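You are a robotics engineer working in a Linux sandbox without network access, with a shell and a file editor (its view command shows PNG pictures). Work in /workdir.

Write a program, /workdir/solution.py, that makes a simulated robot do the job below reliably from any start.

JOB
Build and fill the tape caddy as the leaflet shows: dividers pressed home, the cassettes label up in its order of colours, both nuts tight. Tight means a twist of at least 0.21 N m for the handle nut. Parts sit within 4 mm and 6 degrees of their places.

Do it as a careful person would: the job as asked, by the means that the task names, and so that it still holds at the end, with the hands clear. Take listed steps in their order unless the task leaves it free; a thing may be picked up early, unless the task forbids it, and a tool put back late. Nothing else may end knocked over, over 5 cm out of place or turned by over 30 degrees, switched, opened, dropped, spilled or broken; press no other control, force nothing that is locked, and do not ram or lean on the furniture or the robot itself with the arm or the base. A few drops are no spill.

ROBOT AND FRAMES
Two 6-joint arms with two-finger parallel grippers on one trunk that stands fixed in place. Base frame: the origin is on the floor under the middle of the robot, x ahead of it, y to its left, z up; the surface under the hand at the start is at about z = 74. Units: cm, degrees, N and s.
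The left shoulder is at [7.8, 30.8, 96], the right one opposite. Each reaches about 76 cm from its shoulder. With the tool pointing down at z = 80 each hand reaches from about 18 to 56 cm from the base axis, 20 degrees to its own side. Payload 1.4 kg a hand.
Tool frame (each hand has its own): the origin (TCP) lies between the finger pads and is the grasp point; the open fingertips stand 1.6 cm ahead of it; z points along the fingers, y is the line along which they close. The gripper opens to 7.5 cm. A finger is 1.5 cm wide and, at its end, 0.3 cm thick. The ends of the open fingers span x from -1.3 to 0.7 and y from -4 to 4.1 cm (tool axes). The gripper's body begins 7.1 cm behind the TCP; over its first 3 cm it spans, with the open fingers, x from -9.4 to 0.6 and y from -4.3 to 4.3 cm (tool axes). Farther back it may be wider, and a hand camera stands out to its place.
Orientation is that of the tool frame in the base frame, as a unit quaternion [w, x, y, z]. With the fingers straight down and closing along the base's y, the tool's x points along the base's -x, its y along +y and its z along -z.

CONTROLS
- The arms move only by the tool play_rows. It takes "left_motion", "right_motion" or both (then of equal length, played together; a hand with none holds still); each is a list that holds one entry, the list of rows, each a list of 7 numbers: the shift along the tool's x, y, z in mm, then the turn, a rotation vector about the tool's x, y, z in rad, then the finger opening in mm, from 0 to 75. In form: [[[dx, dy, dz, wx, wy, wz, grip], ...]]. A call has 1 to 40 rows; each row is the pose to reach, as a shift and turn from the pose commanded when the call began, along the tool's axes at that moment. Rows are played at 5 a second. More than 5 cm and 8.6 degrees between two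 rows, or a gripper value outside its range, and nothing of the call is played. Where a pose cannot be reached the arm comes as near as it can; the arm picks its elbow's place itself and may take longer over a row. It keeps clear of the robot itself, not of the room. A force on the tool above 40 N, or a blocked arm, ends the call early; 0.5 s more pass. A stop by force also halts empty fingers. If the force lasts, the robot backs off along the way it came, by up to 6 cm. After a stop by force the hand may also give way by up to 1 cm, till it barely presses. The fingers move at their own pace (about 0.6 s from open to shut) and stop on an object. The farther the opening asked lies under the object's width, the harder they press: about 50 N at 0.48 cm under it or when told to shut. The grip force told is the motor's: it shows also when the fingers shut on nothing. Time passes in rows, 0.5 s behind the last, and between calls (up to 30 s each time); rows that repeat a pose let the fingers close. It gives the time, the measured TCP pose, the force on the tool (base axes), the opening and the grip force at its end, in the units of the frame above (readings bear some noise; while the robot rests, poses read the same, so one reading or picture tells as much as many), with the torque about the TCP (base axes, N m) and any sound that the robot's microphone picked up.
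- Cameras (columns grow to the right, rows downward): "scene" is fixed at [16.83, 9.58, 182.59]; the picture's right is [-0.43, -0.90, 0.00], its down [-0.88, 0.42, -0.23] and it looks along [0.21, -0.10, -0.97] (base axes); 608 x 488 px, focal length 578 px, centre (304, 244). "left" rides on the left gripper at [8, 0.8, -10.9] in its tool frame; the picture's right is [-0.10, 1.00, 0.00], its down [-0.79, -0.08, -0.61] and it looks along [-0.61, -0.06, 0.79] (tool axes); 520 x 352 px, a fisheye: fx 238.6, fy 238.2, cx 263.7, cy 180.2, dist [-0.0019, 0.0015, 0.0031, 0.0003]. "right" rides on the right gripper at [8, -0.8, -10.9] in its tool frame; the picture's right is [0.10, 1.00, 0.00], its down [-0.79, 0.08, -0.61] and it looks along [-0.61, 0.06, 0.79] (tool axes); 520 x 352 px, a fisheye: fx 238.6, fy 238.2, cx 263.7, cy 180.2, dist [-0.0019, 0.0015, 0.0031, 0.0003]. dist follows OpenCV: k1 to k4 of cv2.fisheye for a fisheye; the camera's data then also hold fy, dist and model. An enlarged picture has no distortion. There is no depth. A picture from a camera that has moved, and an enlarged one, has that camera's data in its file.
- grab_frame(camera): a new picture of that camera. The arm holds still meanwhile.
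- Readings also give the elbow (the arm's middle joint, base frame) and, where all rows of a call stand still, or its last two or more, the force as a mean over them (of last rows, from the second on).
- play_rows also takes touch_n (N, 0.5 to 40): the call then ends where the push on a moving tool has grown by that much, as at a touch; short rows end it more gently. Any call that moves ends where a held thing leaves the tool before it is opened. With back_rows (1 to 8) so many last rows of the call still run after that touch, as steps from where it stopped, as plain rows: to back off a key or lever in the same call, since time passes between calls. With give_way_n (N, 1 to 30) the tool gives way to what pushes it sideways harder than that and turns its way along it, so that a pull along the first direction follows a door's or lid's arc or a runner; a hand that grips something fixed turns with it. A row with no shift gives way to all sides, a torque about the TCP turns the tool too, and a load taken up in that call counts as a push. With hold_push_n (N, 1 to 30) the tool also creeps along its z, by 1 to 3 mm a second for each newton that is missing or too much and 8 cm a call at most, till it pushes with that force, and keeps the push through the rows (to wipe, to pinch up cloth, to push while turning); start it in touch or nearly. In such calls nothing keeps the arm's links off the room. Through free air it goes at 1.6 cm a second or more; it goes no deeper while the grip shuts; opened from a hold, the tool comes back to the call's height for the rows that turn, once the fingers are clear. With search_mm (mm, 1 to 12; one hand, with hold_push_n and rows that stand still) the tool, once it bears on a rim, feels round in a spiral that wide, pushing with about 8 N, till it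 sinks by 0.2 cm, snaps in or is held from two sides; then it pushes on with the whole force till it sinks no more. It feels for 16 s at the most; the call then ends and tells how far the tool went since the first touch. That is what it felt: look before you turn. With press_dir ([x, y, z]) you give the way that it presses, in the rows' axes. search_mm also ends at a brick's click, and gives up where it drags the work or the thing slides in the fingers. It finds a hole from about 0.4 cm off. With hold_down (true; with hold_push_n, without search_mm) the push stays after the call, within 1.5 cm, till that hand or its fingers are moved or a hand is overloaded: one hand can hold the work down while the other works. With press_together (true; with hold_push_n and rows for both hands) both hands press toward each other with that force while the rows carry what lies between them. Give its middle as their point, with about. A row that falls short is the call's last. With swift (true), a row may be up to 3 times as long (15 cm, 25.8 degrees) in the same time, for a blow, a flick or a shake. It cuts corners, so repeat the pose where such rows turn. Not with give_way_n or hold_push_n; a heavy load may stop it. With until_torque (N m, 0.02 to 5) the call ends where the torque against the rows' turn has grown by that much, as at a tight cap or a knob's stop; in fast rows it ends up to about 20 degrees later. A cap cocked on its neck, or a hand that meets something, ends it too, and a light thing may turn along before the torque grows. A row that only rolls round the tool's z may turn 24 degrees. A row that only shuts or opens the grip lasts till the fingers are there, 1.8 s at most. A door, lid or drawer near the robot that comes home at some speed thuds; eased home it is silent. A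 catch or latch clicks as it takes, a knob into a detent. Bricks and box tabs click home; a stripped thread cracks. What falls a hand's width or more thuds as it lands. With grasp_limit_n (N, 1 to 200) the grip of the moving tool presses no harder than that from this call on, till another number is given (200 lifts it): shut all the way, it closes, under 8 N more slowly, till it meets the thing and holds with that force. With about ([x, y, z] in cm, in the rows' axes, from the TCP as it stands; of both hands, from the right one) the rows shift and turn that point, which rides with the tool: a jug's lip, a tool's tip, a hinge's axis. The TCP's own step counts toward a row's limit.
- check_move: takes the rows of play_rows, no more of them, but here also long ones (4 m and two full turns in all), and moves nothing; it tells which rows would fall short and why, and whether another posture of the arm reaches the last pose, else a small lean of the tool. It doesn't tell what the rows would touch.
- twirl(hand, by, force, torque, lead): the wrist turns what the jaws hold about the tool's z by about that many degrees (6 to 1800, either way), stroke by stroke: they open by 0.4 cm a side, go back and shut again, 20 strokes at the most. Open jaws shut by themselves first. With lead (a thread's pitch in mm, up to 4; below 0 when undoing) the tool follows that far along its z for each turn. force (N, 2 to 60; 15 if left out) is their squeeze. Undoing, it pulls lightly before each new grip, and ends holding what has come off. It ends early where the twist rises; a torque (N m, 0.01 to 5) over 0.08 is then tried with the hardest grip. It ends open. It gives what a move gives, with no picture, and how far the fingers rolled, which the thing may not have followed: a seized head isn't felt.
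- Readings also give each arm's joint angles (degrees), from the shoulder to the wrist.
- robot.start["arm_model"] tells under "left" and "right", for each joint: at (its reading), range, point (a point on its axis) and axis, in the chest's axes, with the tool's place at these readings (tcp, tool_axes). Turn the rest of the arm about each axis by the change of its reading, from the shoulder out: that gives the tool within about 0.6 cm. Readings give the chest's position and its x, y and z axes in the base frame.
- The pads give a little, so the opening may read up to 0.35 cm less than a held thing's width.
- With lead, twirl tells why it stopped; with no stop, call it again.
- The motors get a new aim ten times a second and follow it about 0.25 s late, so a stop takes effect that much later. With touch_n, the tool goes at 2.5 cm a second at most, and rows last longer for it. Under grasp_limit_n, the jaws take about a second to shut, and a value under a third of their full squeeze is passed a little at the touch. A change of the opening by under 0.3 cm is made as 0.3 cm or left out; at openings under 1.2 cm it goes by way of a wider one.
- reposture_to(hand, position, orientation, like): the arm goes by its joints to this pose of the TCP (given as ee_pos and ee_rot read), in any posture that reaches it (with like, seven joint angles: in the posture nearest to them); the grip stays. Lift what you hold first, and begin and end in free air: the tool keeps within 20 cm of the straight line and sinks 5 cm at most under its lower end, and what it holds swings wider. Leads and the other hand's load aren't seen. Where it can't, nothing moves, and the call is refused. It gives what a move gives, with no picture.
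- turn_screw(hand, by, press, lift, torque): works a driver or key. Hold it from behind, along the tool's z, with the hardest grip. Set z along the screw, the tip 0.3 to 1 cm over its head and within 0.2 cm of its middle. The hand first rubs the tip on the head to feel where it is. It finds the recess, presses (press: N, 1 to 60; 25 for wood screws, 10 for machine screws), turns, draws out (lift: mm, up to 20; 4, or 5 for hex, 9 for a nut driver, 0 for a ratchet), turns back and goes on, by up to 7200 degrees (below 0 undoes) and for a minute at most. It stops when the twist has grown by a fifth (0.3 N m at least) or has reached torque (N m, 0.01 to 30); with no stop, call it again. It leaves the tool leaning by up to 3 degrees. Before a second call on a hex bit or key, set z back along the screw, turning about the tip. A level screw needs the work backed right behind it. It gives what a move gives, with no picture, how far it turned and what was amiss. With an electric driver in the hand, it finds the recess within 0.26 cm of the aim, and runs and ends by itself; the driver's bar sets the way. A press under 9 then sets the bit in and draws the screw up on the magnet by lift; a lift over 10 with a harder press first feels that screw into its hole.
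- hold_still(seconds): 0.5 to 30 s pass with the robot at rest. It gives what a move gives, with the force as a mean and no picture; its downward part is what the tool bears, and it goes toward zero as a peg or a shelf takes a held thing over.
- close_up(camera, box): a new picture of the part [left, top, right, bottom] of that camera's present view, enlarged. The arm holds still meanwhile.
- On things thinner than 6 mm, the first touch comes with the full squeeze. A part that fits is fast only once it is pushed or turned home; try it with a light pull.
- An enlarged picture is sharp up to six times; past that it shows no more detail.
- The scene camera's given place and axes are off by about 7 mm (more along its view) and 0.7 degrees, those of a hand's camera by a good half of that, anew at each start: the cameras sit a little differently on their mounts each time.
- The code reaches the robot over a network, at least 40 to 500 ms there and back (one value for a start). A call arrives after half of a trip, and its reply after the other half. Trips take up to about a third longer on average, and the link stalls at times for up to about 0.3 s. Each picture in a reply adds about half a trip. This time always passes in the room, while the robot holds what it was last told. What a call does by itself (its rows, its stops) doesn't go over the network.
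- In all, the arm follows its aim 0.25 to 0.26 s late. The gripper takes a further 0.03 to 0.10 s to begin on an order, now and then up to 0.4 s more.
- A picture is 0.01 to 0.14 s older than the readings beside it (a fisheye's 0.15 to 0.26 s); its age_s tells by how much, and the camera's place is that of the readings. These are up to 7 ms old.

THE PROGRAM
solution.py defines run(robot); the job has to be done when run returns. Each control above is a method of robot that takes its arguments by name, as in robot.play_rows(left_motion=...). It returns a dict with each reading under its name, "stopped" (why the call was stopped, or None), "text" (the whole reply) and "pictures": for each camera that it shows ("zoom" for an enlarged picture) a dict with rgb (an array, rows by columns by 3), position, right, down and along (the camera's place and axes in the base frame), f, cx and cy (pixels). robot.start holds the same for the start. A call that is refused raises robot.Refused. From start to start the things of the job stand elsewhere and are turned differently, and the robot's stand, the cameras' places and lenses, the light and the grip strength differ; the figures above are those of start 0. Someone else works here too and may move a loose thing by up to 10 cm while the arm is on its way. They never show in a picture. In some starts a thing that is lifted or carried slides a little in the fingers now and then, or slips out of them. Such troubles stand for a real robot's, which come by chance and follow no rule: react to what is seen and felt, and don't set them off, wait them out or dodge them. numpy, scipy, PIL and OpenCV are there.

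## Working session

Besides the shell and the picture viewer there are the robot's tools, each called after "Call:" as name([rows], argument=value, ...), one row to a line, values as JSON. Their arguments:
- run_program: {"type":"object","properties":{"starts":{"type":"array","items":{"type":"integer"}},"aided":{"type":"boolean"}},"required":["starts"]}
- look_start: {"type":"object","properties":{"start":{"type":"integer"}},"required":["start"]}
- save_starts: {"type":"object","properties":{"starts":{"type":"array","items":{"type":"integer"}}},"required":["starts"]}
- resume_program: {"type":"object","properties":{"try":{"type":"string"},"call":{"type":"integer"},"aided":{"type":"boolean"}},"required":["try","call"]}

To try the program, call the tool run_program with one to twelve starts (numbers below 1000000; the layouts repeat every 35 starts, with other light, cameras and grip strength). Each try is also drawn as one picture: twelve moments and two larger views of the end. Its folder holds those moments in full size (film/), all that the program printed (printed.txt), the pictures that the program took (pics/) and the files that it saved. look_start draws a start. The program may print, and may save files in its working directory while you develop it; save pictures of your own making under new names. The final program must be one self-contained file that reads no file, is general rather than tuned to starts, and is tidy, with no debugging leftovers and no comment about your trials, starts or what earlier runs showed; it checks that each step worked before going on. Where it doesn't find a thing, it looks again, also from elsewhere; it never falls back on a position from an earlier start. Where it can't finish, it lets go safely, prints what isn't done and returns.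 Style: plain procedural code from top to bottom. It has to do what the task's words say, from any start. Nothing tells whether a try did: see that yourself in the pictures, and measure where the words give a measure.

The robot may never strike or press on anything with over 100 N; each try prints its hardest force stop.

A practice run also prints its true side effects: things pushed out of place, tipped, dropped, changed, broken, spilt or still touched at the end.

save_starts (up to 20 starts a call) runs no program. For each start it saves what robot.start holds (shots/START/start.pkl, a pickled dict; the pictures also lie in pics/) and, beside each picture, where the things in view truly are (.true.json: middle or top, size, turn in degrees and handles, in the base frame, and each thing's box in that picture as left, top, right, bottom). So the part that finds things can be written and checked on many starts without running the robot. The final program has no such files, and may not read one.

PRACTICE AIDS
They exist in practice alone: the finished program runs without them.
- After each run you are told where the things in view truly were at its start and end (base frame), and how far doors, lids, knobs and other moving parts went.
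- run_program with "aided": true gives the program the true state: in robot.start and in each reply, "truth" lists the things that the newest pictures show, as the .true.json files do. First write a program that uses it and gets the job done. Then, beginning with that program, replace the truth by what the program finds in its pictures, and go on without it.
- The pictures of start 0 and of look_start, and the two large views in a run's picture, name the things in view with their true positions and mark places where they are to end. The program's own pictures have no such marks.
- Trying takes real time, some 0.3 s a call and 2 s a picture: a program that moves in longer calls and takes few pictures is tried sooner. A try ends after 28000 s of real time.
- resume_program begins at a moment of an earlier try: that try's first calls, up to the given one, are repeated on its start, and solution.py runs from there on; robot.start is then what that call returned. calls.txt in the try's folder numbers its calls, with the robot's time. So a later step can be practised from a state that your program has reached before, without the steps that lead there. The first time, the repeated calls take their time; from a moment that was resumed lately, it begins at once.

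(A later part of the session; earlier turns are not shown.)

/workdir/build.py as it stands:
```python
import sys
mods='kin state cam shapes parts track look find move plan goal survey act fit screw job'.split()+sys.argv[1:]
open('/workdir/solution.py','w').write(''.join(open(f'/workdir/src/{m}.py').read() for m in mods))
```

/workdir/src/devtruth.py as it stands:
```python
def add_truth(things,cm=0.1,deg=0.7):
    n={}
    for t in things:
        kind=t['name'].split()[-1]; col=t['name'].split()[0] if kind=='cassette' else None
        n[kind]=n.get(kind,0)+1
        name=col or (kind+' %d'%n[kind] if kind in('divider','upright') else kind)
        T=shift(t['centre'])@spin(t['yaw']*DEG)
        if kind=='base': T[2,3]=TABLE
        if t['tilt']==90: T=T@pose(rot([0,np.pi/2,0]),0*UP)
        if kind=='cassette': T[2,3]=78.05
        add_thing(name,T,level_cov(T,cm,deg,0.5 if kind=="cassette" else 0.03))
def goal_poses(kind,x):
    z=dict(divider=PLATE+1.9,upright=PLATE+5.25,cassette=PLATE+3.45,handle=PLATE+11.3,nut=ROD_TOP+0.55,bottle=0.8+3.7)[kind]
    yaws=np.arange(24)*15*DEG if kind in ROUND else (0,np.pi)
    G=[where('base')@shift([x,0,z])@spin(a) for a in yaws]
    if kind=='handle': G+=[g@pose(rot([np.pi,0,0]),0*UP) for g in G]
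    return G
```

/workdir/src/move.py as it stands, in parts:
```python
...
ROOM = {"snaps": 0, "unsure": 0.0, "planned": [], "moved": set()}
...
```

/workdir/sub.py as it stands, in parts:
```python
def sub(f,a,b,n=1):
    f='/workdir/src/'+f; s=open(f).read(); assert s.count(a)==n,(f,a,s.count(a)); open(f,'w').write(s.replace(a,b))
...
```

```bash
cd /workdir && cat src/act.py src/fit.py
```

```text
# ---------------------------------------------------------------- picking up and putting down

SQUEEZE = dict(divider=200, upright=200, handle=200, cassette=20, nut=30, bottle=12)
STIFFNESS = np.array([4.0, 3.6, 3.6, 0.23, 0.25, 0.2]) / DEG


def feel(hand):
    """What the arm reads now, to be compared with later readings."""
    return np.clip(ARM[hand]["force"][2], -3, 3) / 2, min(lag(hand), 0.4)


def touching(hand, free=(0.0, 0.0), more=0.0):
    """Whether the tool bears on something, by a force beyond what the joints' friction shows in free air."""
    least = max(3.5, 3 * np.median(ARM[hand]["unrest"])) + more
    return ARM[hand]["force"][2] > free[0] + least and lag(hand) > free[1] + 0.05 or lag(hand) > free[1] + 0.9


def levers(hand, q, point):
    """The joints' torques, in N m, for each newton along x, y and z at a point given in the tool frame."""
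    T, points, axes = forward(hand, q)
    return np.cross(axes, (apply(T, point) - points) / 100)


def bent(hand):
    """How far the load bends the arm upward, which its motors don't read."""
    lever = levers(hand, ARM[hand]["joints"], 0 * UP)[:, 2]
    return 100 * lever @ (VALUE[hand + " sag"] * lever) * max(ARM[hand]["force"][2] - 1.5, 0)


def push(hand, rest, point, force):
    """Command the soft joints beyond a posture so that a point of the tool pushes straight down with a force."""
    low, high = ARM[hand]["range"].T + np.array([[0.02], [-0.02]])
    T = forward(hand, np.clip(rest - force * levers(hand, rest, point)[:, 2] / STIFFNESS, low, high))[0]
    return play(hand, line(ARM[hand]["command"], T, 0.4, 2 * DEG) + [T])


def relax(hand):
    """Take the command back to where the arm is, till it hardly presses."""
    for _ in range(4):
        T = forward(hand, ARM[hand]["joints"])[0]
        if np.linalg.norm(ARM[hand]["force"]) < 4 and np.abs(offset(T, ARM[hand]["command"])[3:]).max() < DEG:
            break
        play(hand, line(ARM[hand]["command"], T, 0.5) + [T])


def settle(hand, goal, points, tolerance):
    """Correct the tool's pose till points that ride with it are this near to their places."""
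    for _ in range(7):
        miss = np.linalg.norm((apply(where(hand), points) - apply(goal, points)) * [1, 1, 0.3], axis=1).max()
        if miss < tolerance or np.linalg.norm(ARM[hand]["force"]) > 14:
            break
        nudge(hand, goal, gain=1.0 if miss > 0.3 else 0.75)
        tolerance *= 1.12
    log("settled", _, miss, ARM[hand]["force"])


def sink(hand, depth, step=0.5, aim=None):
    """Move the command straight down, whatever the tool meets, and sideways halfway to over the pose aimed at."""
    T, command = where(hand), ARM[hand]["command"]
    over = T if aim is None else moved(T, 0.5 * offset(T, up(T[2, 3] - aim[2, 3]) @ aim))
    goal = command @ inv(reading_for(hand, T)) @ reading_for(hand, up(-depth) @ over)
    return play(hand, line(command, goal, step) + [goal])


def workable(hand, T, path, name, opening):
    """Whether the arm can follow a path without the gripper or the arm touching other things."""
    there = np.array(path) @ T
    q, room = solve(hand, there)
    balls = [place_balls(there, hand_balls(hand, round(opening, 1))), arm_balls(hand, q)[..., :5, :]]
    return room.min() > 0.3 and clearance(np.concatenate(balls, -2), obstacles([name])).min() > 0.03


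def hover_height(hand, T, least):
    """The lowest height over a tool pose at which the hand is in free air, or the freest within reach."""
    heights = least + np.arange(0, 7, 0.75)
    q, room = solve(hand, up(heights) @ T)
    gap = clearance(place_balls(up(heights) @ T, carried_balls(hand)), obstacles(), 1.5)
    return heights[np.argmax(np.where(np.minimum.accumulate(room) > 0.5, gap, -9))]


def forget(name):
    """A thing isn't where it was thought to be: from now on its place is unknown."""
    log("LOST", name)
    LAST_SEEN[name] = THING[name].get("fell from", where(name))[:3, 3] * [1, 1, 0] + TABLE * UP
    if PARENT[name] in HANDS:
        ARM[PARENT[name]].update(held=None, grip=75.0)
    PARENT[name] = None
    ROOM["moved"].add(name)
    del THING[name]


def in_place(name):
    """Ask the scene camera whether the base or the rack still stands where it did, and note it if not."""
    if look("scene", [name], border=40)[name] is False:
        log("SHIFTED", name)
        ROOM["moved"].add(name)
    return name not in ROOM["moved"]


def check_things(camera, names, **options):
    """Look, and forget the parts that are gone. Tells whether all things are still where they were."""
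    gone = [name for name, verdict in look(camera, names, ends=True, **options).items()
            if verdict is False and PARENT[name] in (None, "rack")]
    shifted = [name for name in FIXTURES if any(name in (n, PARENT[n]) for n in gone) and not in_place(name)]
    lost = [name for name in gone if name not in FIXTURES and PARENT[name] not in shifted]
    for name in lost:
        forget(name)
    return not (lost or shifted)


def check_table():
    """Whether all that is loose on the table still is where it was."""
    loose = [name for name in THING if PARENT[name] is None and name != "leaflet"]
    for name in loose:
        loosen(name, slack(name, 0.02, 0.1))
    return check_things("scene", loose)


def approach(hand, goal, also):
    """Go to a posture, but stop short of it to see whether anything was moved meanwhile."""
    return reach(hand, goal, also, 12) and check_table() and reach(hand, goal, also)


def check_hold(name):
    """Look how a part lies in the fingers now. Tells whether it is still there."""
    if not holding(name):
        forget(name)
        return False
    loosen(name, slack(name, 0.04, 0.5))
    look(PARENT[name], [name], ends=True)
    return True


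def over_base(name):
    return box_gap(where(name)[:3, 3] * [1, 1, 0] + (TABLE + 1) * UP, where("base"), np.array([16.6, 6.6, 2])) < 0


def pick(name, hand, start, G, width):
    """Grip a part and lift it. Tells whether that worked."""
    kind, a = THING[name]["kind"], ARM[hand]
    turn_block(name, pose((inv(where(name)) @ start)[:3, :3], 0 * UP) if kind in ROUND else np.eye(4))
    a["grip"] = 10 * opening_for(kind, width)
    tips = np.array([(0, s * a["grip"] / 20, 1.5) for s in (-1, 1)])
    for short in (12, 0):
        T = where(name) @ G
        height = hover_height(hand, T, 2.0)
        if not reach(hand, solve_exactly(hand, up(height) @ T), [solve_exactly(hand, T)], short):
            return False
        loosen(name, slack(name, 0.03, 0.3))
        if short and not check_table() or not check_things(hand, [name], neighbours=True, border=120 if short else 30):
            return False
        if np.abs(offset(T, where(name) @ G) / [1, 1, 1, 0.2, 0.2, 0.2]).max() > 1.2:
            return False
        if not workable(hand, where(name) @ G, PICK_PATH, name, a["grip"] / 10):
            log("not workable")
            return False
    settle(hand, up(height) @ where(name) @ G, tips, 0.2)
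    for level in np.linspace(height, 0, int(height / 1.3) + 2)[1:]:
        nudge(hand, up(level) @ where(name) @ G)
        if touching(hand, more=3):
            log("BLOCKED on pick", level, lag(hand), a["force"])
            rise(hand, height)
            return False
    look(hand, [name])
    settle(hand, where(name) @ G, tips, 0.13)
    set_grip(hand, 0, grasp_limit_n=SQUEEZE[kind])
    log("gripped", name, a["gap"], width)
    if not width - 0.4 < a["gap"] < width + 0.25:
        set_grip(hand, opening_for(kind, width))
        loosen(name, slack(name, 0.4, 6))
        rise(hand, height)
        return False
    take_hold(name, hand, width)
    rise(hand, HOVER[kind] + 0.5 if kind == "cassette" or T[2, 3] > TABLE + 1 and over_base(name) else 3.5)
    return check_hold(name)


def take_hold(name, hand, width):
    """Tell the filter that the fingers have shut on a part, which lies flat and centred between them."""
    attach(name, hand)
    ARM[hand]["held"], THING[name]["width"] = name, width
    T = VALUE[name]
    A = adjoint(inv(T))
    loosen(name, A @ variances([0.03, 0.3, 0.03], [3, 0.6, 3]) @ A.T)
    axis = T[:3, np.argmax(np.abs(T[1, :3]))]
    T = pose(rot(np.cross(axis * np.sign(axis[1]), [0, 1, 0])), 0 * UP) @ T
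    observe(hand, name, shift([0, -T[1, 3], 0]) @ T, A @ variances([5, 0.04, 5], [0.4, 30, 0.4]) @ A.T)


def let_go(name, parent, rest, noise):
    """Open the fingers; the part then rests at about this pose in its new parent's frame. Lifts the hand clear."""
    hand = PARENT[name]
    relax(hand)
    attach(name, parent)
    loosen(name, variances(0.1, 1.5))
    observe(parent, name, rest, noise)
    ARM[hand]["held"] = None
    set_grip(hand, opening_for(THING[name]["kind"], THING[name]["width"]))
    rise(hand, hover_height(hand, where(hand), 3.0) + 0.5)


def put(name, goal):
    """Set a held part down on the table. Tells whether that worked."""
    hand = PARENT[name]
    T = goal @ inv(VALUE[name])
    height = hover_height(hand, T, 2.5)
    there = approach(hand, solve_exactly(hand, up(height) @ T), [solve_exactly(hand, T)])
    if not check_hold(name) or not there:
        return False
    T = goal @ inv(VALUE[name])
    if not workable(hand, T, PICK_PATH, name, opening_for(THING[name]["kind"], THING[name]["width"])):
        log("not workable")
        return False
    nudge(hand, up(0.55) @ T, 1.0)
    settle(hand, up(0.55) @ T, apply(VALUE[name], part_balls(THING[name]["kind"])[::5, :3]), 0.25)
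    free = feel(hand)
    for _ in range(7):
        sink(hand, 0.22, 0.15)
        log("put", where(name)[2, 3] - goal[2, 3], lag(hand), ARM[hand]["force"])
        if touching(hand, free) or where(name)[2, 3] < goal[2, 3] - 0.12:
            break
    let_go(name, None, goal, level_cov(goal, 5, 30))
    return check_things(hand, [name], border=30)


# ---------------------------------------------------------------- fitting a part to the base

def lower_corners(name):
    corners = corners_of(name)
    return corners[np.argsort(corners[:, 2])[:4]]


def doubt(name):
    """The standard error, sideways, of a held part's lower corners against the base."""
    T, _, cov = relative("base", name)
    J = [T[:2, :3] @ np.c_[np.eye(3), -np.cross(np.eye(3), p)] for p in apply(inv(where(name)), lower_corners(name))]
    return max(np.linalg.eigvalsh(j @ cov @ j.T).max() for j in J) ** 0.5


def tool_for(name, seat, height=0.0):
    """The tool's pose that holds a part so high over its seat."""
    return up(height) @ where("base") @ seat @ inv(VALUE[name])


def height_over(name, seat):
    return relative("base", name)[0][2, 3] - seat[2, 3] + bent(PARENT[name])


def watch(name, seat):
    """Bring the free hand's camera to where it sees a held part from the side. Tells whether it got there."""
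    hand, points = PARENT[name], corners_of(name)
    own = unit((points.mean(0) - where(hand + " camera")[:3, 3]) * [1, 1, 0])
    ARM[hand]["claims"] = [solve_exactly(hand, tool_for(name, seat, h)) for h in (0, 3)]
    ARM[other(hand)]["grip"] = 75.0
    q = find_view(other(hand), points, (20, 34), lambda sight: 3 * (sight @ own) ** 2, [name], (15, 60))
    there = q is not None and go(other(hand), q)
    ARM[hand]["claims"] = []
    return there


def sight_in(name, seat, cameras):
    """Measure where a part stands against the base. Tells whether the base is still in its place."""
    beside = [n for n in riders("base") if kind_of(n) == "divider" and 1 < abs(VALUE[n][0, 3] - seat[0, 3]) < 4]
    for camera in cameras:
        points = np.vstack([corners_of(name), lower_corners(name) - 2.0 * UP])
        if look(camera, ["base"], points, 200 if camera in HANDS else 90)["base"] is False and not in_place("base"):
            return False
        look(camera, ["base", *beside, name], points, 20 if camera in HANDS else 40)
        log("sighted", camera, "doubt %.3f" % doubt(name), offset(seat, relative("base", name)[0]) * [1, 1, 1, 57, 57, 57])
    return True


def bear_down(hand, point, forces, travel):
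    """Push a point of the tool straight down, harder and harder, till something snaps or gives way by travel.
    Tells whether it did either."""
    top, rest, snaps = apply(where(hand), point)[2] + bent(hand), ARM[hand]["joints"], ROOM["snaps"]
    for force in forces:
        reply = push(hand, rest, point, force)
        sunk = top - apply(where(hand), point)[2] - bent(hand)
        done = ROOM["snaps"] > snaps or sunk > travel
        log("push", force, sunk, ARM[hand]["force"], reply.get("heard"))
        if done or reply["stopped"] or ARM[hand]["force"][2] > 31:
            break
    relax(hand)
    return done


def press_top(hand, name, most):
    """Press on the middle of a part's top with the shut fingertips, which hover over it."""
    set_grip(hand, 0, grasp_limit_n=20)
    R = where(hand)[:3, :3]
    tip = np.array([-np.clip(4 * R[2, 0], -0.55, 0.55), 0, 1.6])
    top = where(name)[:3, 3] * [1, 1, 0] + corners_of(name)[:, 2].max() * UP
    T = pose(R, top - R @ tip)
    if workable(hand, T, PICK_PATH[:1], name, 0.0):
        nudge(hand, up(0.7) @ T)
        settle(hand, up(0.7) @ T, tip[None], 0.1)
        free = feel(hand)
        for _ in range(8):
            sink(hand, 0.25, 0.2, T)
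            if touching(hand, free):
                bear_down(hand, tip, range(6, most, 4), 1.2)
                break
        rise(hand, 2.5)
    set_grip(hand, 4)


def astray(name):
    """How far a part that was let go lies from its seat, as a share of what is allowed."""
    T = inv(THING[name]["seat"]) @ relative("base", name)[0]
    turn = np.arccos(min(T[2, 2], 1)) if THING[name]["kind"] in ROUND else np.linalg.norm(rotvec(T[:3, :3]))
    return max(np.linalg.norm(T[:3, 3]) / 0.35, turn / (5 * DEG))


def inspect(name, hand):
    """Look from the side whether a part sits on its seat, without taking that for granted. If it doesn't, it
    counts as loose again."""
    sights, against = [], 0
    for camera, distances in ((hand, (16, 28)), (other(hand), (18, 34)), (hand, (22, 36)), (other(hand), (24, 40))):
        if against < 2 and take_view(camera, corners_of(name), distances, liking=unlike(sights), hidden=[name], slopes=(25, 55)):
            sights.append(sight_line(camera, where(name)[:3, 3]))
            if look(camera, ["base"], corners_of(name), 200)["base"] is False and not in_place("base"):
                relocate("base")
                continue
            loosen(name, variances([0.05, 0.1, 0.3], [3, 2, 1]))
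            verdict = look(camera, [name], border=20)[name]
            log("inspected", name, camera, verdict, astray(name))
            if verdict and astray(name) < 1:
                return True
            against += verdict is not None
    if against:
        attach(name, None)
        loosen(name, variances(0.2, 3))
    return not against


def finish(name, seat, snaps):
    """Press a divider home, let go of the part and check it. Tells whether it sits as it should."""
    hand, kind = PARENT[name], THING[name]["kind"]
    if kind == "divider" and ROOM["snaps"] == snaps:
        bear_down(hand, VALUE[name][:3, 3], range(8, 32, 4), 0.7)
    THING[name]["seat"] = seat
    play_left = variances([0.08, 0.08, 0.2], [1, 1, 30 if kind in ROUND else 0.8])
    let_go(name, "base", seat, play_left / 12 if ROOM["snaps"] > snaps else play_left)
    for _ in range(3):
        if kind == "divider" and ROOM["snaps"] == snaps and sight_in(name, seat, [hand]):
            press_top(hand, name, 48)
    log("FITTED", name, ROOM["snaps"] - snaps, offset(seat, VALUE[name]) * [10, 10, 10, 57, 57, 57])
    return kind == "nut" or kind == "divider" and ROOM["snaps"] > snaps or inspect(name, hand)


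def line_up(name, seat, height, off, tolerance):
    """Hold a part so high over its seat and so far off its line."""
    hand = PARENT[name]
    settle(hand, shift(off) @ tool_for(name, seat, height), apply(inv(where(hand)), lower_corners(name)), tolerance)


def lower(name, seat, gate, floor, off):
    """Lower a held part past the height of a gate, at first so far off its line, till it is down to the floor
    or something stops it or pushes it aside. Tells whether it got all the way."""
    hand, kind = PARENT[name], THING[name]["kind"]
    free = feel(hand)
    for _ in range(36):
        height, aside = height_over(name, seat), offset(seat, relative("base", name)[0])[:2]
        if not holding(name) or height < floor - 0.12:
            break
        if height > 0.3 and np.linalg.norm(aside) > (0.27 if kind == "cassette" and not floor else 0.45) + np.linalg.norm(off):
            log("ASIDE", aside)
            return False
        if touching(hand, free):
            if height < 0.4 or kind == "cassette" or not bear_down(hand, VALUE[name][:3, 3], (5, 10), 0.3):
                break
            continue
        guided = height < gate - 0.5
        depth = np.clip(height - max(floor, 1.5), 0.3, 1.3) if guided else 0.28
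        sink(hand, depth, 0.3, shift(off * (not guided)) @ tool_for(name, seat))
        log("sink", lag(hand), ARM[hand]["force"], offset(seat, relative("base", name)[0]) * [10, 10, 10, 57, 57, 57])
    return holding(name) and height_over(name, seat) < floor + dict(cassette=0.25, nut=0.3).get(kind, 0.45)


def pass_gate(name, seat, gate, floor, ways):
    """Bring a held part down past the height at which it could catch on something; where it does, measure again
    and try a little to each side, in two ways. Tells whether it got down to the floor."""
    hand, (a, b) = PARENT[name], 0.15 * np.array(ways)
    for attempt, off in enumerate([0 * a, 0 * a, a, -a, 0 * a, b, -b]):
        if not off.any():
            if not sight_in(name, seat, [hand, "scene"]):
                return False
            if (attempt or doubt(name) > 0.03) and watch(name, seat) and not sight_in(name, seat, [other(hand)]):
                return False
        off = where("base")[:3, :2] @ off
        line_up(name, seat, gate + 0.35, off, 0.06)
        if lower(name, seat, gate, floor, off):
            return True
        if holding(name):
            log("BLOCKED", name, height_over(name, seat))
            sink(hand, height_over(name, seat) - max(lag(hand), 0.2) - gate - 0.55)
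            loosen("base", slack("base", 0.05, 0.15))
        if not check_hold(name) or np.abs(offset(seat, relative("base", name)[0])[3:]).max() > 0.4:
            return False
    return False


def fit(name, seat):
    """Lower a held part into its seat, given in the base's frame, and let go. Tells whether it went home."""
    hand, kind, snaps = PARENT[name], THING[name]["kind"], ROOM["snaps"]
    beside = kind == "cassette" and abs(seat[0, 3] - MIDDLE) > 2.5 * PITCH
    aside = where("base")[:3, 0] * np.sign(MIDDLE - seat[0, 3]) * beside
    q = solve_exactly(hand, shift(1.2 * aside) @ tool_for(name, seat, HOVER[kind]))
    there = approach(hand, q, [solve_exactly(hand, tool_for(name, seat))])
    if not (check_hold(name) and there and sight_in(name, seat, [hand])):
        return False
    path = fitting_path(kind, where("base") @ seat)
    if not workable(hand, tool_for(name, seat), path, name, opening_for(kind, THING[name]["width"])):
        log("not workable")
        return False
    line_up(name, seat, HOVER[kind], aside, 0.25)
    nudge(hand, shift(0.35 * aside) @ tool_for(name, seat, ENTRY[kind] + 0.55), 0.8)
    gates = [(ENTRY[kind], 0, [(0, 1), (1, 0)])]
    if kind == "cassette":
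        gates = [(ENTRY[kind], RAIL + 0.6, [(1, 0), (2, 0)]), (RAIL, 0, [(0, 1), (0, 2)])]
    if all(pass_gate(name, seat, *gate) for gate in gates):
        return finish(name, seat, snaps)
    if holding(name):
        rise(hand, max(HOVER[kind] - height_over(name, seat), 1.0))
    return False


def orient(name):
    """Look at a part's end faces till it is known which one has the dowel holes or the label."""
    kind, sights = THING[name]["kind"], []
    for k in range(8):
        if name not in THING or THING[name].get("oriented") or ROOM["moved"]:
            break
        T = where(name)
        hand = nearer_hand(T[:3, 3]) if k % 4 < 3 else other(nearer_hand(T[:3, 3]))
        side = np.sign(T[2, 2]) if abs(T[2, 2]) > 0.7 else np.sign(T[:3, 2] @ (ARM[hand]["foot"] - T[:3, 3])) * (-1) ** k
        face = apply(T, [(0, s * y, side * SIZE[kind][2] / 2) for y in MARKED[kind] for s in (-1, 1)])
        if take_view(hand, face, (16, 32), hidden=[name], slopes=(20, 88),
                     liking=lambda sight: 15 * np.maximum(0.68 + side * sight @ T[:3, 2], 0) + 0.3 * unlike(sights)(sight)):
            sights.append(sight_line(hand, T[:3, 3]))
            if check_things(hand, [name], border=90, neighbours=True) and not THING[name].get("oriented"):
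                check_things(hand, [name], border=15)
    return name in THING and "oriented" in THING[name] and not ROOM["moved"]
```

```bash
cd /workdir && cat src/move.py src/screw.py src/devjob.py src/devrun.py
```

```text
# ---------------------------------------------------------------- moving without touching

ROOM = {"snaps": 0, "unsure": 0.0, "planned": [], "moved": set()}
LINK = {}


def other(hand):
    return HANDS[hand == "left"]


def obstacles(without=()):
    """Boxes to keep off: the robot's stand, the walls at the table's ends and all things not in a hand.
    While a thing's place is unknown, all the space in which it could stand counts too."""
    ends = min(ROOM["outline"][:, 1].min(), -55), max(ROOM["outline"][:, 1].max(), 58)
    boxes = [(shift([4, 0, 85]), np.array([13.0, 50.0, 8.0]))] + [(shift([6, y, 96]), np.full(3, 9.0)) for y in (-30, 30)]
    boxes += [(shift([40, y + 21 * np.sign(y), 100]), np.array([70.0, 20.0, 70.0])) for y in ends]
    if ROOM["unsure"]:
        boxes.append((shift([60, 0, TABLE]), np.array([40.0, 80.0, ROOM["unsure"]])))
    if "leaflet" not in THING:
        boxes.append((shift([80, 0, TABLE]), np.array([20.0, 50.0, 28.0])))
    for name, thing in THING.items():
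        if name not in without and PARENT[name] not in HANDS:
            T = where(name)
            boxes += [(T @ Tb, half) for Tb, half in thing["blocks"]]
    return boxes + ROOM["planned"]


def place_balls(T, balls):
    points = balls[:, :3] @ np.swapaxes(T[..., :3, :3], -1, -2) + T[..., None, :3, 3]
    return np.concatenate([points, np.broadcast_to(balls[:, 3:], points.shape[:-1] + (1,))], -1)


def box_gap(points, T, half):
    d = np.abs((points - T[:3, 3]) @ T[:3, :3]) - half
    return np.linalg.norm(np.maximum(d, 0), axis=-1) + np.minimum(d.max(-1), 0)


def clearance(balls, boxes, limit=3.0):
    """The least distance, up to limit, from balls (..., n, 4) to the table and the boxes."""
    flat = balls.reshape(-1, 4)
    x, y, low, wide = flat[:, 0], flat[:, 1], flat[:, 2] - flat[:, 3] - limit, flat[:, 3] + limit
    gap = np.minimum(low + limit - TABLE, limit)
    if len(flat):
        left, right = (flat[:, :2] - wide[:, None]).min(0), (flat[:, :2] + wide[:, None]).max(0)
        for T, half in boxes:
            reach, c = np.abs(T[:3, :3]) @ half, T[:3, 3]
            if (c[:2] + reach[:2] > left).all() and (c[:2] - reach[:2] < right).all():
                near = np.flatnonzero((low < c[2] + reach[2]) & (np.abs(y - c[1]) < reach[1] + wide))
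                near = near[np.abs(x[near] - c[0]) < reach[0] + wide[near]]
                gap[near] = np.minimum(gap[near], box_gap(flat[near, :3], T, half) - flat[near, 3])
    return gap.reshape(balls.shape[:-1]).min(-1)


def tool_at(hand, q):
    return foot_error(hand) @ forward(hand, q + VALUE[hand + " zero"])[0]


def carried_balls(hand):
    balls = hand_balls(hand, round(max(ARM[hand]["gap"], ARM[hand]["grip"] / 10), 1))
    held = ARM[hand]["held"]
    return balls if held is None else np.vstack([balls, place_balls(VALUE[held], part_balls(THING[held]["kind"]))])


def bulk(hand, q):
    """A whole arm as a few big balls, to keep the two arms apart."""
    side = 0.85 if hand == "left" else -0.85
    tool = [(0, 0, 0, 3.0), (-2, 3, -4, 4.0), (-2, -3, -4, 4.0), (-7, 3, -7, 4.0), (-7, -3, -7, 4.0),
            (-4.4, 0, -12, 4.5), (3, side, -12, 2.5), (8.6, side, -11.8, 2.5)]
    held = ARM[hand]["held"]
    if held is not None:
        tool += [(*p[:3], 1.0) for p in place_balls(VALUE[held], part_balls(THING[held]["kind"]))[::5]]
    return np.concatenate([place_balls(tool_at(hand, q), np.array(tool)), arm_balls(hand, q)], -2)


def arms_gap(mine, theirs):
    d = np.linalg.norm(mine[..., :, None, :3] - theirs[:, :3], axis=-1) - mine[..., :, None, 3] - theirs[:, 3]
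    return d.min((-1, -2))


def posture_gap(hand, q, boxes, limit=3.0):
    """The clearance of an arm, with what it carries, from the room and from the other arm."""
    gap = clearance(np.concatenate([place_balls(tool_at(hand, q), carried_balls(hand)), arm_balls(hand, q)[..., :-3, :]],
                                   -2), boxes, limit)
    theirs = bulk(other(hand), np.array([ARM[other(hand)]["joints"], *ARM[other(hand)]["claims"]])).reshape(-1, 4)
    return np.minimum(gap, arms_gap(bulk(hand, q), theirs) - 2.5)


def travel(a, b):
    """About how far the gripper moves between two postures, in cm."""
    return np.linalg.norm((b - a) * [50, 50, 38, 25, 22, 12], axis=-1)


def between(a, b, step):
    n = int(travel(a, b) / step) + 1
    return a + np.outer(np.arange(1, n + 1) / n, b - a)


def higher(hand, q, height):
    """A posture higher up, its tool leaning further if the wrist's range asks for it."""
    T = tool_at(hand, q)
    out = unit((T[:3, 3] - ARM[hand]["foot"]) * [1, 1, 0])
    for lean in np.arange(0, 50, 8) * DEG:
        found, room = solve(hand, pose(rot(lean * np.cross(out, UP)) @ T[:3, :3], T[:3, 3] + height * UP))
        if room > 1:
            return found
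    return q + np.array([0, -height / 50, 0, 0, 0, 0])


def roomier(hand, q, boxes):
    """A posture near q from which the way up is freer."""
    steps = np.vstack([0 * UP, RANDOM.normal([0, 0, 0.5], 1.3, (40, 3))])
    near, room = solve(hand, shift(steps) @ tool_at(hand, q))
    gaps = posture_gap(hand, q + np.multiply.outer([0.15, 0.3, 0.5, 0.75, 1], near - q), boxes)
    usable = (room > 0.5) & (gaps.min(0) > gaps[0, 0] - 0.03)
    overhead = posture_gap(hand, solve(hand, up(np.array([[2.0], [5.0], [9.0]])) @ tool_at(hand, near))[0], boxes)
    return near[np.argmax(np.where(usable, np.minimum(gaps[-1], overhead.min(0)) - 0.05 * np.linalg.norm(steps, axis=1), -99))]


def awkward(hand, q):
    """Whether postures are near to where the arm flips: the wrist over the arm's foot, or the elbow straight."""
    out = (arm_balls(hand, q)[..., 0, :2] - ARM[hand]["foot"][:2]) * np.stack([np.cos(q[..., 0]), ARM[hand]["side"] * np.sin(q[..., 0])], -1)
    return (out.sum(-1) < 7) | (q[..., 2] < ARM[hand]["bend"] + 3 * DEG)


def find_route(hand, goal):
    """Corner postures of a clear way to the goal posture, or None. The margin may shrink near both ends."""
    start, boxes = ARM[hand]["joints"], obstacles()
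    ends = posture_gap(hand, np.array([start, goal]), boxes)
    low, high = ARM[hand]["range"].T + np.array([[0.05], [-0.05]])

    def clear(corners, margin):
        for step in (6.0, 1.0 if margin > 1 else 0.5):
            q = np.vstack([between(a, b, step) for a, b in zip(corners, corners[1:])])
            need = np.minimum(margin, np.minimum(ends[0] - 0.15 + 0.12 * travel(start, q),
                                                 ends[1] - 0.15 + 0.12 * travel(goal, q)))
            if (posture_gap(hand, q, boxes) < need).any() or awkward(hand, q).any():
                return False
        return True

    for margin, sidestep in ((2.5, False), (1.2, False), (1.2, True), (0.6, False), (0.6, True), (0.25, True)):
        first, last = [roomier(hand, q, boxes) if sidestep else q for q in (start, goal)]
        lifts = [[higher(hand, q, height) for height in (0, 4, 9, 15, 22)] for q in (first, last)]
        middles = sorted(([a, b] for a in lifts[0] for b in lifts[1]),
                         key=lambda ab: travel(first, ab[0]) + travel(*ab) + travel(ab[1], last))
        for _ in range(100):
            a, b = (lift[RANDOM.integers(5)] for lift in lifts)
            via = (a + b) / 2 + RANDOM.normal([0, -0.2, 0, 0, 0, 0], [0.25, 0.2, 0.3, 0.4, 0.4, 0.4])
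            middles.append([a, np.clip(via, low, high), b])
        for middle in middles:
            if clear([start, first, *middle, last, goal], margin):
                return [start, first, *middle, last, goal]
    return None


def take_in(reply):
    for hand in HANDS:
        note_joints(hand, inverse(hand, read_pose(reply, hand))[0])
        ARM[hand]["gap"] = reply[hand + "_finger_gap"]
        ARM[hand]["force"] = np.array(reply.get(hand + "_mean force", reply[hand + "_force"]))
        held = ARM[hand]["held"]
        if held and ARM[hand]["gap"] < THING[held]["width"] - 0.5:
            THING[held].setdefault("fell from", where(held))
    ROOM["snaps"] += "snap" in str(reply.get("heard"))
    return reply


def holding(name):
    return name in THING and PARENT[name] in HANDS and "fell from" not in THING[name]


def cut_short(reply):
    return bool(reply["stopped"]) or any("reach" in key for key in reply)


def allowed(hand, T):
    """Poses as they are, or else turned and shifted till the joints stay within their ranges."""
    low, high = ARM[hand]["range"].T + np.array([[0.5], [-0.5]]) * DEG
    low[2] = ARM[hand]["bend"] + 5 * DEG
    T = np.array(T)
    for keep_place in (True, True, False):
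        q = inverse(hand, T)[0]
        beyond, within = ((q < low) | (q > high)).any(-1), forward(hand, np.clip(q, low, high))[0]
        T = np.where(beyond[..., None, None], pose(within[..., :3, :3], T[..., :3, 3]) if keep_place else within, T)
    return T


def anchor(hand, T):
    """Set the robot's own command to a known pose: rows count from it, and a call cut short leaves it unknown."""
    x, y, z, w = Rotation.from_matrix(T[:3, :3]).as_quat().tolist()
    ARM[hand].update(command=T, adrift=False)
    try:
        take_in(LINK["robot"].reposture_to(hand=hand, position=T[:3, 3].tolist(), orientation=[w, x, y, z],
                                           like=np.insert(np.degrees(inverse(hand, T)[0]), 2, 0).tolist()))
    except LINK["robot"].Refused:
        log("ADRIFT", hand)
        ARM[hand]["adrift"] = True


def play(hand, poses, **options):
    """Play commanded poses as rows, in as many calls as it takes. Gives the last reply."""
    a, poses = ARM[hand], list(allowed(hand, poses))
    poses = [T for A, B in zip([a["command"]] + poses, poses) for T in line(A, B, 4.8, 8.2 * DEG)]
    while True:
        rows = []
        for T in poses[:40]:
            d = offset(a["command"], T)
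            if np.linalg.norm(d[3:]) > 2.6:
                break
            rows.append([float(x) for x in (*(10 * d[:3]), *d[3:], a["grip"])])
        reply = take_in(LINK["robot"].play_rows(**{hand + "_motion": [rows]}, **options))
        a["command"], poses = poses[len(rows) - 1], poses[len(rows):]
        if cut_short(reply):
            anchor(hand, allowed(hand, read_pose(reply, hand)))
            anchor(other(hand), ARM[other(hand)]["command"])
        if cut_short(reply) or not poses:
            return reply


def rows_through(hand, postures, step):
    """Commanded poses along a fine chain of postures: at most step cm apart, and closer at both ends."""
    T = np.concatenate([ARM[hand]["command"][None], forward(hand, postures)[0]])
    d = inv(T[:-1]) @ T[1:]
    turn = np.arccos(np.clip((np.trace(d[:, :3, :3], axis1=1, axis2=2) - 1) / 2, -1, 1))
    length = np.r_[0, np.cumsum(np.maximum(np.linalg.norm(d[:, :3, 3], axis=1) / step, turn / (6.5 * DEG)))]
    marks, at = [], 0.0
    while at < length[-1]:
        at += min(1.0, 0.3 + 0.6 * at, 0.25 + 0.4 * (length[-1] - at))
        marks.append(min(np.searchsorted(length, at), len(T) - 1))
    return list(T[marks]) + [T[-1]]


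def go(hand, goal, short=0):
    """Move to a posture round whatever is in the way, or to so many cm short of it. Tells whether it got there."""
    a, corners = ARM[hand], find_route(hand, goal)
    if corners is None or a["held"] and not holding(a["held"]):
        log("NO ROUTE", hand)
        return False
    corners = [q for q, before in zip(corners[1:], corners) if travel(q, before) > 0.3][:-1] + [goal]
    chain = np.vstack([between(p, q, 0.25) for p, q in zip([inverse(hand, a["command"])[0]] + corners, corners)])
    chain = chain[:max(len(chain) - 4 * short, 0)]
    if len(chain) and cut_short(play(hand, rows_through(hand, chain, 3.0 if a["held"] else 4.2))):
        return False
    if a["adrift"] or np.linalg.norm((forward(hand, a["joints"])[0] - a["command"])[:3, 3]) > 0.9:
        log("ANCHOR", hand, (forward(hand, a["joints"])[0] - a["command"])[:3, 3], a["force"])
        anchor(hand, a["command"])
    a["unrest"] = a["unrest"][-30:] + [abs(a["force"][2])]
    return True


def line(A, B, step, turn=4 * DEG):
    d = offset(A, B)
    n = int(max(np.linalg.norm(d[:3]) / step, np.linalg.norm(d[3:]) / turn)) + 1
    return [moved(A, d * k / n) for k in range(1, n + 1)]


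def reading_for(hand, T):
    return forward(hand, solve_exactly(hand, T))[0]


def set_grip(hand, cm, **options):
    ARM[hand]["grip"] = float(np.clip(10 * cm, 0, 75))
    return play(hand, [ARM[hand]["command"]] * 3, **options)


PARK = np.radians([-35, -16, 114, 74, 90, 0])


def park(hand):
    return travel(ARM[hand]["joints"], PARK) < 2 or go(hand, PARK)


def reach(hand, goal, also=(), short=0):
    """Go to a posture. The other arm first makes way if it is near that one or those that are to follow."""
    theirs = bulk(other(hand), ARM[other(hand)]["joints"])
    if arms_gap(bulk(hand, np.array([goal, *also])), theirs).min() < 5:
        park(other(hand))
    return go(hand, goal, short) or park(other(hand)) and go(hand, goal, short)


def nudge(hand, T, step=0.6, gain=1.0):
    """Move the true tool straight to T, keeping the lead that the command has over the arm."""
    goal = moved(ARM[hand]["command"], gain * offset(where(hand), T))
    return play(hand, line(ARM[hand]["command"], goal, step) + [goal])


def lag(hand):
    """How far the tool stands above its command; it grows with what the tool presses on."""
    return forward(hand, ARM[hand]["joints"])[0][2, 3] - ARM[hand]["command"][2, 3]


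def rise(hand, height):
    """Lift the tool straight up, as far as the arm allows."""
    T = where(hand)
    heights = np.linspace(0, height, 12)
    room = solve(hand, shift(np.outer(heights, UP)) @ T)[1]
    top = heights[max(np.argmax(np.r_[room[1:], -1] < 0.5), 1)]
    start = ARM[hand]["command"]
    low, high = (reading_for(hand, shift(h * UP) @ T) for h in (min(top, 1.0), top))
    return play(hand, line(start, low, 0.5) + line(low, high, 1.2) + [high])


# ---------------------------------------------------------------- screwing a nut down

NUT_HOME, LEAD, STRIDE, TIGHT = PLATE + 12.85, 0.125, 10 * DEG, 0.36


def best_stroke(name, whim):
    """The hand, the grasp and the angles from and to which a nut on its rod is turned farthest in one go."""
    G, _, cost = grasps("nut")
    some = np.flatnonzero(G[:, 2, 2] < -0.3)
    G, cost, turns = G[some], cost[some] + whim * RANDOM.random(len(some)), np.arange(0, -72, -1) * STRIDE
    home = where("base") @ shift([VALUE[name][0, 3], 0, NUT_HOME])
    T, boxes, best = (home @ spin(turns[:36]) @ G[:, None]).reshape(-1, 4, 4), obstacles([name]), (0, None)
    for hand in HANDS:
        crowd = np.where(np.minimum(solve(hand, T)[1], solve(hand, up(1.5) @ T)[1]) > 4, 0, np.inf)
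        crowd[crowd == 0] = crowd_cost(hand, T[crowd == 0], np.full(np.sum(crowd == 0), 4.0), [np.eye(4)], boxes)
        for most, worth in ((0.38, 1.0), (0.6, 0.6)):
            free, run = np.tile(crowd.reshape(-1, 36) < most, 2), np.zeros((len(G), 72))
            for k in range(1, 72):
                run[:, k] = (run[:, k - 1] + 1) * (free[:, k] & free[:, k - 1])
            score = worth * np.minimum(run, 20) / (cost + 0.5 * (1 + G[:, 2, 2]))[:, None]
            g, k = np.unravel_index(np.argmax(score), score.shape)
            if score[g, k] > best[0]:
                best = (score[g, k], (hand, G[g], turns[k] + min(run[g, k], 24) * STRIDE, turns[k]))
    return best[1]


def swing(hand, centre, angle):
    """Turn the tool about the plumb line through a point, keeping the lead that the command has in each joint.
    While the fingers are shut, it sinks with the thread."""
    lead = inverse(hand, ARM[hand]["command"])[0] - ARM[hand]["joints"]
    climb = LEAD / (2 * np.pi) * (ARM[hand]["grip"] == 0)
    poses = [up(climb * a) @ about(centre, a) @ where(hand) for a in np.linspace(0, angle, int(abs(angle) / (7 * DEG)) + 2)]
    poses = forward(hand, np.array([solve_exactly(hand, T) for T in poses[1:]]) + lead)[0]
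    return play(hand, [*poses, poses[-1]])


def wrench(hand, centre, span):
    """Turn a nut on in small steps with the hardest grip, unless it proves free.
    Gives the highest twist felt, in N m, and the angle turned."""
    set_grip(hand, 0, grasp_limit_n=200)
    peak, turned = 0.0, 0.0
    while peak < TIGHT and turned < min(span, (9 if peak < 0.12 else 70) * DEG):
        reply = swing(hand, centre, -2.5 * DEG)
        twist = reply[hand + "_wrist_torque"][2] + np.cross(where(hand)[:3, 3] - centre, ARM[hand]["force"])[2] / 100
        peak, turned = max(peak, twist), turned + 2.5 * DEG
        log("twist", twist, ARM[hand]["force"], reply.get("heard"))
    return peak, turned


def tighten(name, whim):
    """Run a nut that sits on its rod down, stroke by stroke, and pull it tight. Tells whether it is."""
    stroke = best_stroke(name, whim)
    if stroke is None:
        return False
    hand, G, first, last = stroke
    tips, tight, pulls = np.array([(0, s * 2.3, 1.5) for s in (-1, 1)]), False, 0

    def tool(angle):
        return where("base") @ shift(VALUE[name][:3, 3]) @ spin(angle) @ G

    ARM[hand]["grip"], planned, top = 46.0, tool(first), VALUE[name][2, 3]
    hover = up(hover_height(hand, planned, 1.5)) @ planned
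    log("STROKE", hand, (first - last) / DEG, G[2, 2], G[:3, 3])
    if not approach(hand, solve_exactly(hand, hover), [solve_exactly(hand, tool(a)) for a in np.linspace(first, last, 5)]):
        return False
    settle(hand, hover, tips, 0.25)
    for turns in np.arange(0, 12, (first - last) / (2 * np.pi)):
        loosen(name, variances([0.01, 0.01, 0.08], 0.1))
        loosen("base", slack("base", 0.03, 0.1))
        if look(hand, ["base"], corners_of(name), 200)["base"] is False and not in_place("base"):
            break
        gone, height = look(hand, [name], border=20)[name] is False, VALUE[name][2, 3]
        log("NUT", turns, VALUE[name][:3, 3], where("base")[:3, 3])
        if gone or np.linalg.norm((tool(first) - planned)[:2, 3]) > 1 or height > max(top - LEAD * (turns - 3) / 2, NUT_HOME + 0.3):
            break
        settle(hand, tool(first), tips, 0.13)
        centre, peak, turned = where(name)[:3, 3], 0, 0
        if height < NUT_HOME + 0.22:
            peak, turned = wrench(hand, centre, first - last)
            pulls += peak > 0.28
            tight = peak > TIGHT or pulls > 2
        if peak < 0.2:
            set_grip(hand, 0, grasp_limit_n=18)
            if height > SEAT["nut"] - 0.2:
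                sink(hand, 0.15)
            swing(hand, centre, last - first + turned)
        set_grip(hand, 4.6)
        if tight:
            break
        sink(hand, -0.5)
        swing(hand, centre, first - last if peak < 0.2 else turned)
    rise(hand, hover_height(hand, where(hand), 2.5))
    if not tight and VALUE[name][2, 3] > SEAT["nut"] - 0.4 and not ROOM["moved"]:
        THING[name]["seat"] = VALUE[name]
        inspect(name, hand)
    return tight

def rest_of_job():
    undone = DIVIDERS + UPRIGHTS + list(COLOURS) + ["handle"] + NUTS + ["bottle"]
    for names,seats,height in steps_for(ROOM['order']):
        done=[n for n in names if PARENT.get(n)=='base' and n in THING and not (n in NUTS and VALUE[n][2,3]>14.95)]
        seats=[x for x in seats if not any(abs(VALUE[n][0,3]-x)<1 for n in done)]
        todo=[n for n in names if n not in done]
        if todo: make_room([name for name in undone if name not in names], height)
        left=do_step(todo,seats)
        undone = [name for name in undone if name in left or name not in names]
        if left: log('LEFT',left); print('LEFT',left); break
    clear_hands()
    checkpoint('end')
def run(robot):
    dev_begin(robot)
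    try:
        if RESUME: restore(RESUME); take_in(robot.start) if 'left_ee_pos' in robot.start else 0
        else:
            start_filter(robot.start); ROOM['order']=survey()
            log('ORDER',ROOM['order'],'missing',[n for n in LOOSE if n not in THING]); checkpoint()
        if ROOM['order']: rest_of_job()
    except Exception: log('CRASH',traceback.format_exc()); print('CRASH'); checkpoint('crash')
RESUME=None


import sys,pickle,time,os,traceback
np.set_printoptions(precision=2,suppress=True,linewidth=200)
DEV=dict(n=0,calls=0,t0=time.time(),clock=0,file=None,rec=[])
def log(*w):
    print('[%d %.0fs %.0f]'%(DEV['calls'],DEV['clock'],time.process_time()),*[('%.3g'%x if isinstance(x,float) else x) for x in w],file=DEV['file'],flush=True)
def bgr(pic,scale=1): return cv2.resize(np.ascontiguousarray(pic['rgb'][...,::-1]),None,fx=scale,fy=scale,interpolation=cv2.INTER_CUBIC if scale>=1 else cv2.INTER_AREA)
def dots(im,uv,scale=1,col=(0,0,255),r=14):
    for u in uv: cv2.circle(im,(int(((u[0]+.5)*scale-.5)*16),int(((u[1]+.5)*scale-.5)*16)),r,col,-1,cv2.LINE_AA,4)
    return im
def draw(pic,names=None,scale=1,im=None,col=(0,0,255),step=9.0):
    if im is None: im=bgr(pic,scale)
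    for n in names or THING:
        T=relative(pic['camera']+' camera',n)[0]
        m=edge_samples(pic,T,THING[n]['shape'],surroundings(pic,[n]),step)
        dots(im,project(pic,apply(T,m['X'])),scale,col)
    return im
def keep(pic,names,tag=''):
    im=draw(pic,names) if names else bgr(pic); cv2.putText(im,'%d %s %s'%(DEV['calls'],pic['camera'],tag),(4,16),0,0.55,(255,0,255),2)
    cv2.imwrite('o%04d.jpg'%DEV['calls'],im,[1,80])
STATE=lambda:(VALUE,BLOCK,PARENT,THING,FILTER,ARM,ROOM,LAST_SEEN)
def dump(pic,names):
    if DEV.get('dump') and len(names)>1: pickle.dump((STATE(),pic,names),open('look%04d.pkl'%DEV['calls'],'wb'))
def checkpoint(tag=''):
    pickle.dump(DEV['rec'],open('rec.pkl','wb'))
    pickle.dump(STATE(),open('state%04d.pkl'%DEV['calls'],'wb')); log('checkpoint',tag)
def restore(path):
    for d,s in zip(STATE(),pickle.load(open(path,'rb'))): d.clear(); d.update(s)
    DEV['calls']=int(path[-8:-4])
class Spy:
    def __init__(s,robot): s.r=robot; s.start=robot.start; s.Refused=robot.Refused
    def __getattr__(s,name):
        f=getattr(s.r,name)
        def call(**kw):
            r=f(**kw); DEV['calls']+=1; DEV['clock']=r.get('clock',DEV['clock'])
            if 'truth' in r: DEV['truth']=r['truth']
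            odd={k:v for k,v in r.items() if not k.startswith(('left_','right_','chest')) and 'joints allow' not in k and 'cx and cy' not in k and not k.startswith('stopped in') and k not in('clock','pictures','text','truth','taken','stops so far') and v is not None}
            if name=='play_rows':
                h='left' if 'left_motion' in kw else 'right'; row=np.array(kw[h+'_motion'][0][-1]); C=moved(ARM[h]['command'],np.r_[row[:3]/10,row[3:6]])
                DEV['rec'].append((DEV['calls'],h,sys._getframe(2).f_code.co_name,sys._getframe(3).f_code.co_name,C,read_pose(r,h),r.get(h+'_mean force',r[h+'_force']),r[h+'_wrist_torque'],r[h+'_finger_gap']))
            if odd: log(name,'ODD',odd)
            return r
        return call
def dev_begin(robot):
    DEV['file']=open('log.txt','w'); LINK['robot']=Spy(robot)
```

```bash
cd /workdir && export OMP_NUM_THREADS=1 OPENBLAS_NUM_THREADS=1 && python - <<'E'
from sub import *
sub('move','ROOM = {"snaps": 0, "unsure": 0.0, "planned": [], "moved": set()}','ROOM = {"snaps": 0, "unsure": 0.0, "moved": set()}')
sub('move','return boxes + ROOM["planned"]','return boxes')
E
grep -n planned src/*.py sim.py dev.py | head; python build.py devrun devjob && python lint.py | head -30; cat sub.py
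```

```text
src/move.py:5:ROOM = {"snaps": 0, "unsure": 0.0, "planned": [], "moved": set()}
src/move.py:27:    return boxes + ROOM["planned"]
src/screw.py:63:    ARM[hand]["grip"], planned, top = 46.0, tool(first), VALUE[name][2, 3]
src/screw.py:64:    hover = up(hover_height(hand, planned, 1.5)) @ planned
src/screw.py:76:        if gone or np.linalg.norm((tool(first) - planned)[:2, 3]) > 1 or height > max(top - LEAD * (turns - 3) / 2, NUT_HOME + 0.3):
sim.py:4:    room=dict(ROOM); restore(f'v/world{s}.pkl'); ROOM.update(snaps=0,unsure=0.0,planned=[],moved=set()); LAST_SEEN.clear()
unused globals: ['os']
BAD CALL line 474
BAD CALL line 465
long lines [959, 1261, 1424, 1620, 2562, 2756, 2757, 2769, 2787, 2789, 2790] lines 2818
def sub(f,a,b,n=1):
    f='/workdir/src/'+f; s=open(f).read(); assert s.count(a)==n,(f,a,s.count(a)); open(f,'w').write(s.replace(a,b))
def between(f,a,b,new):
    f='/workdir/src/'+f; s=open(f).read(); i=s.index(a); j=s.index(b,i) if b else len(s); open(f,'w').write(s[:i]+new+s[j:])Traceback (most recent call last):
  File "<stdin>", line 2, in <module>
  File "/workdir/sub.py", line 2, in sub
    f='/workdir/src/'+f; s=open(f).read(); assert s.count(a)==n,(f,a,s.count(a)); open(f,'w').write(s.replace(a,b))
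                           ~~~~^^^
FileNotFoundError: [Errno 2] No such file or directory: '/workdir/src/move'
```

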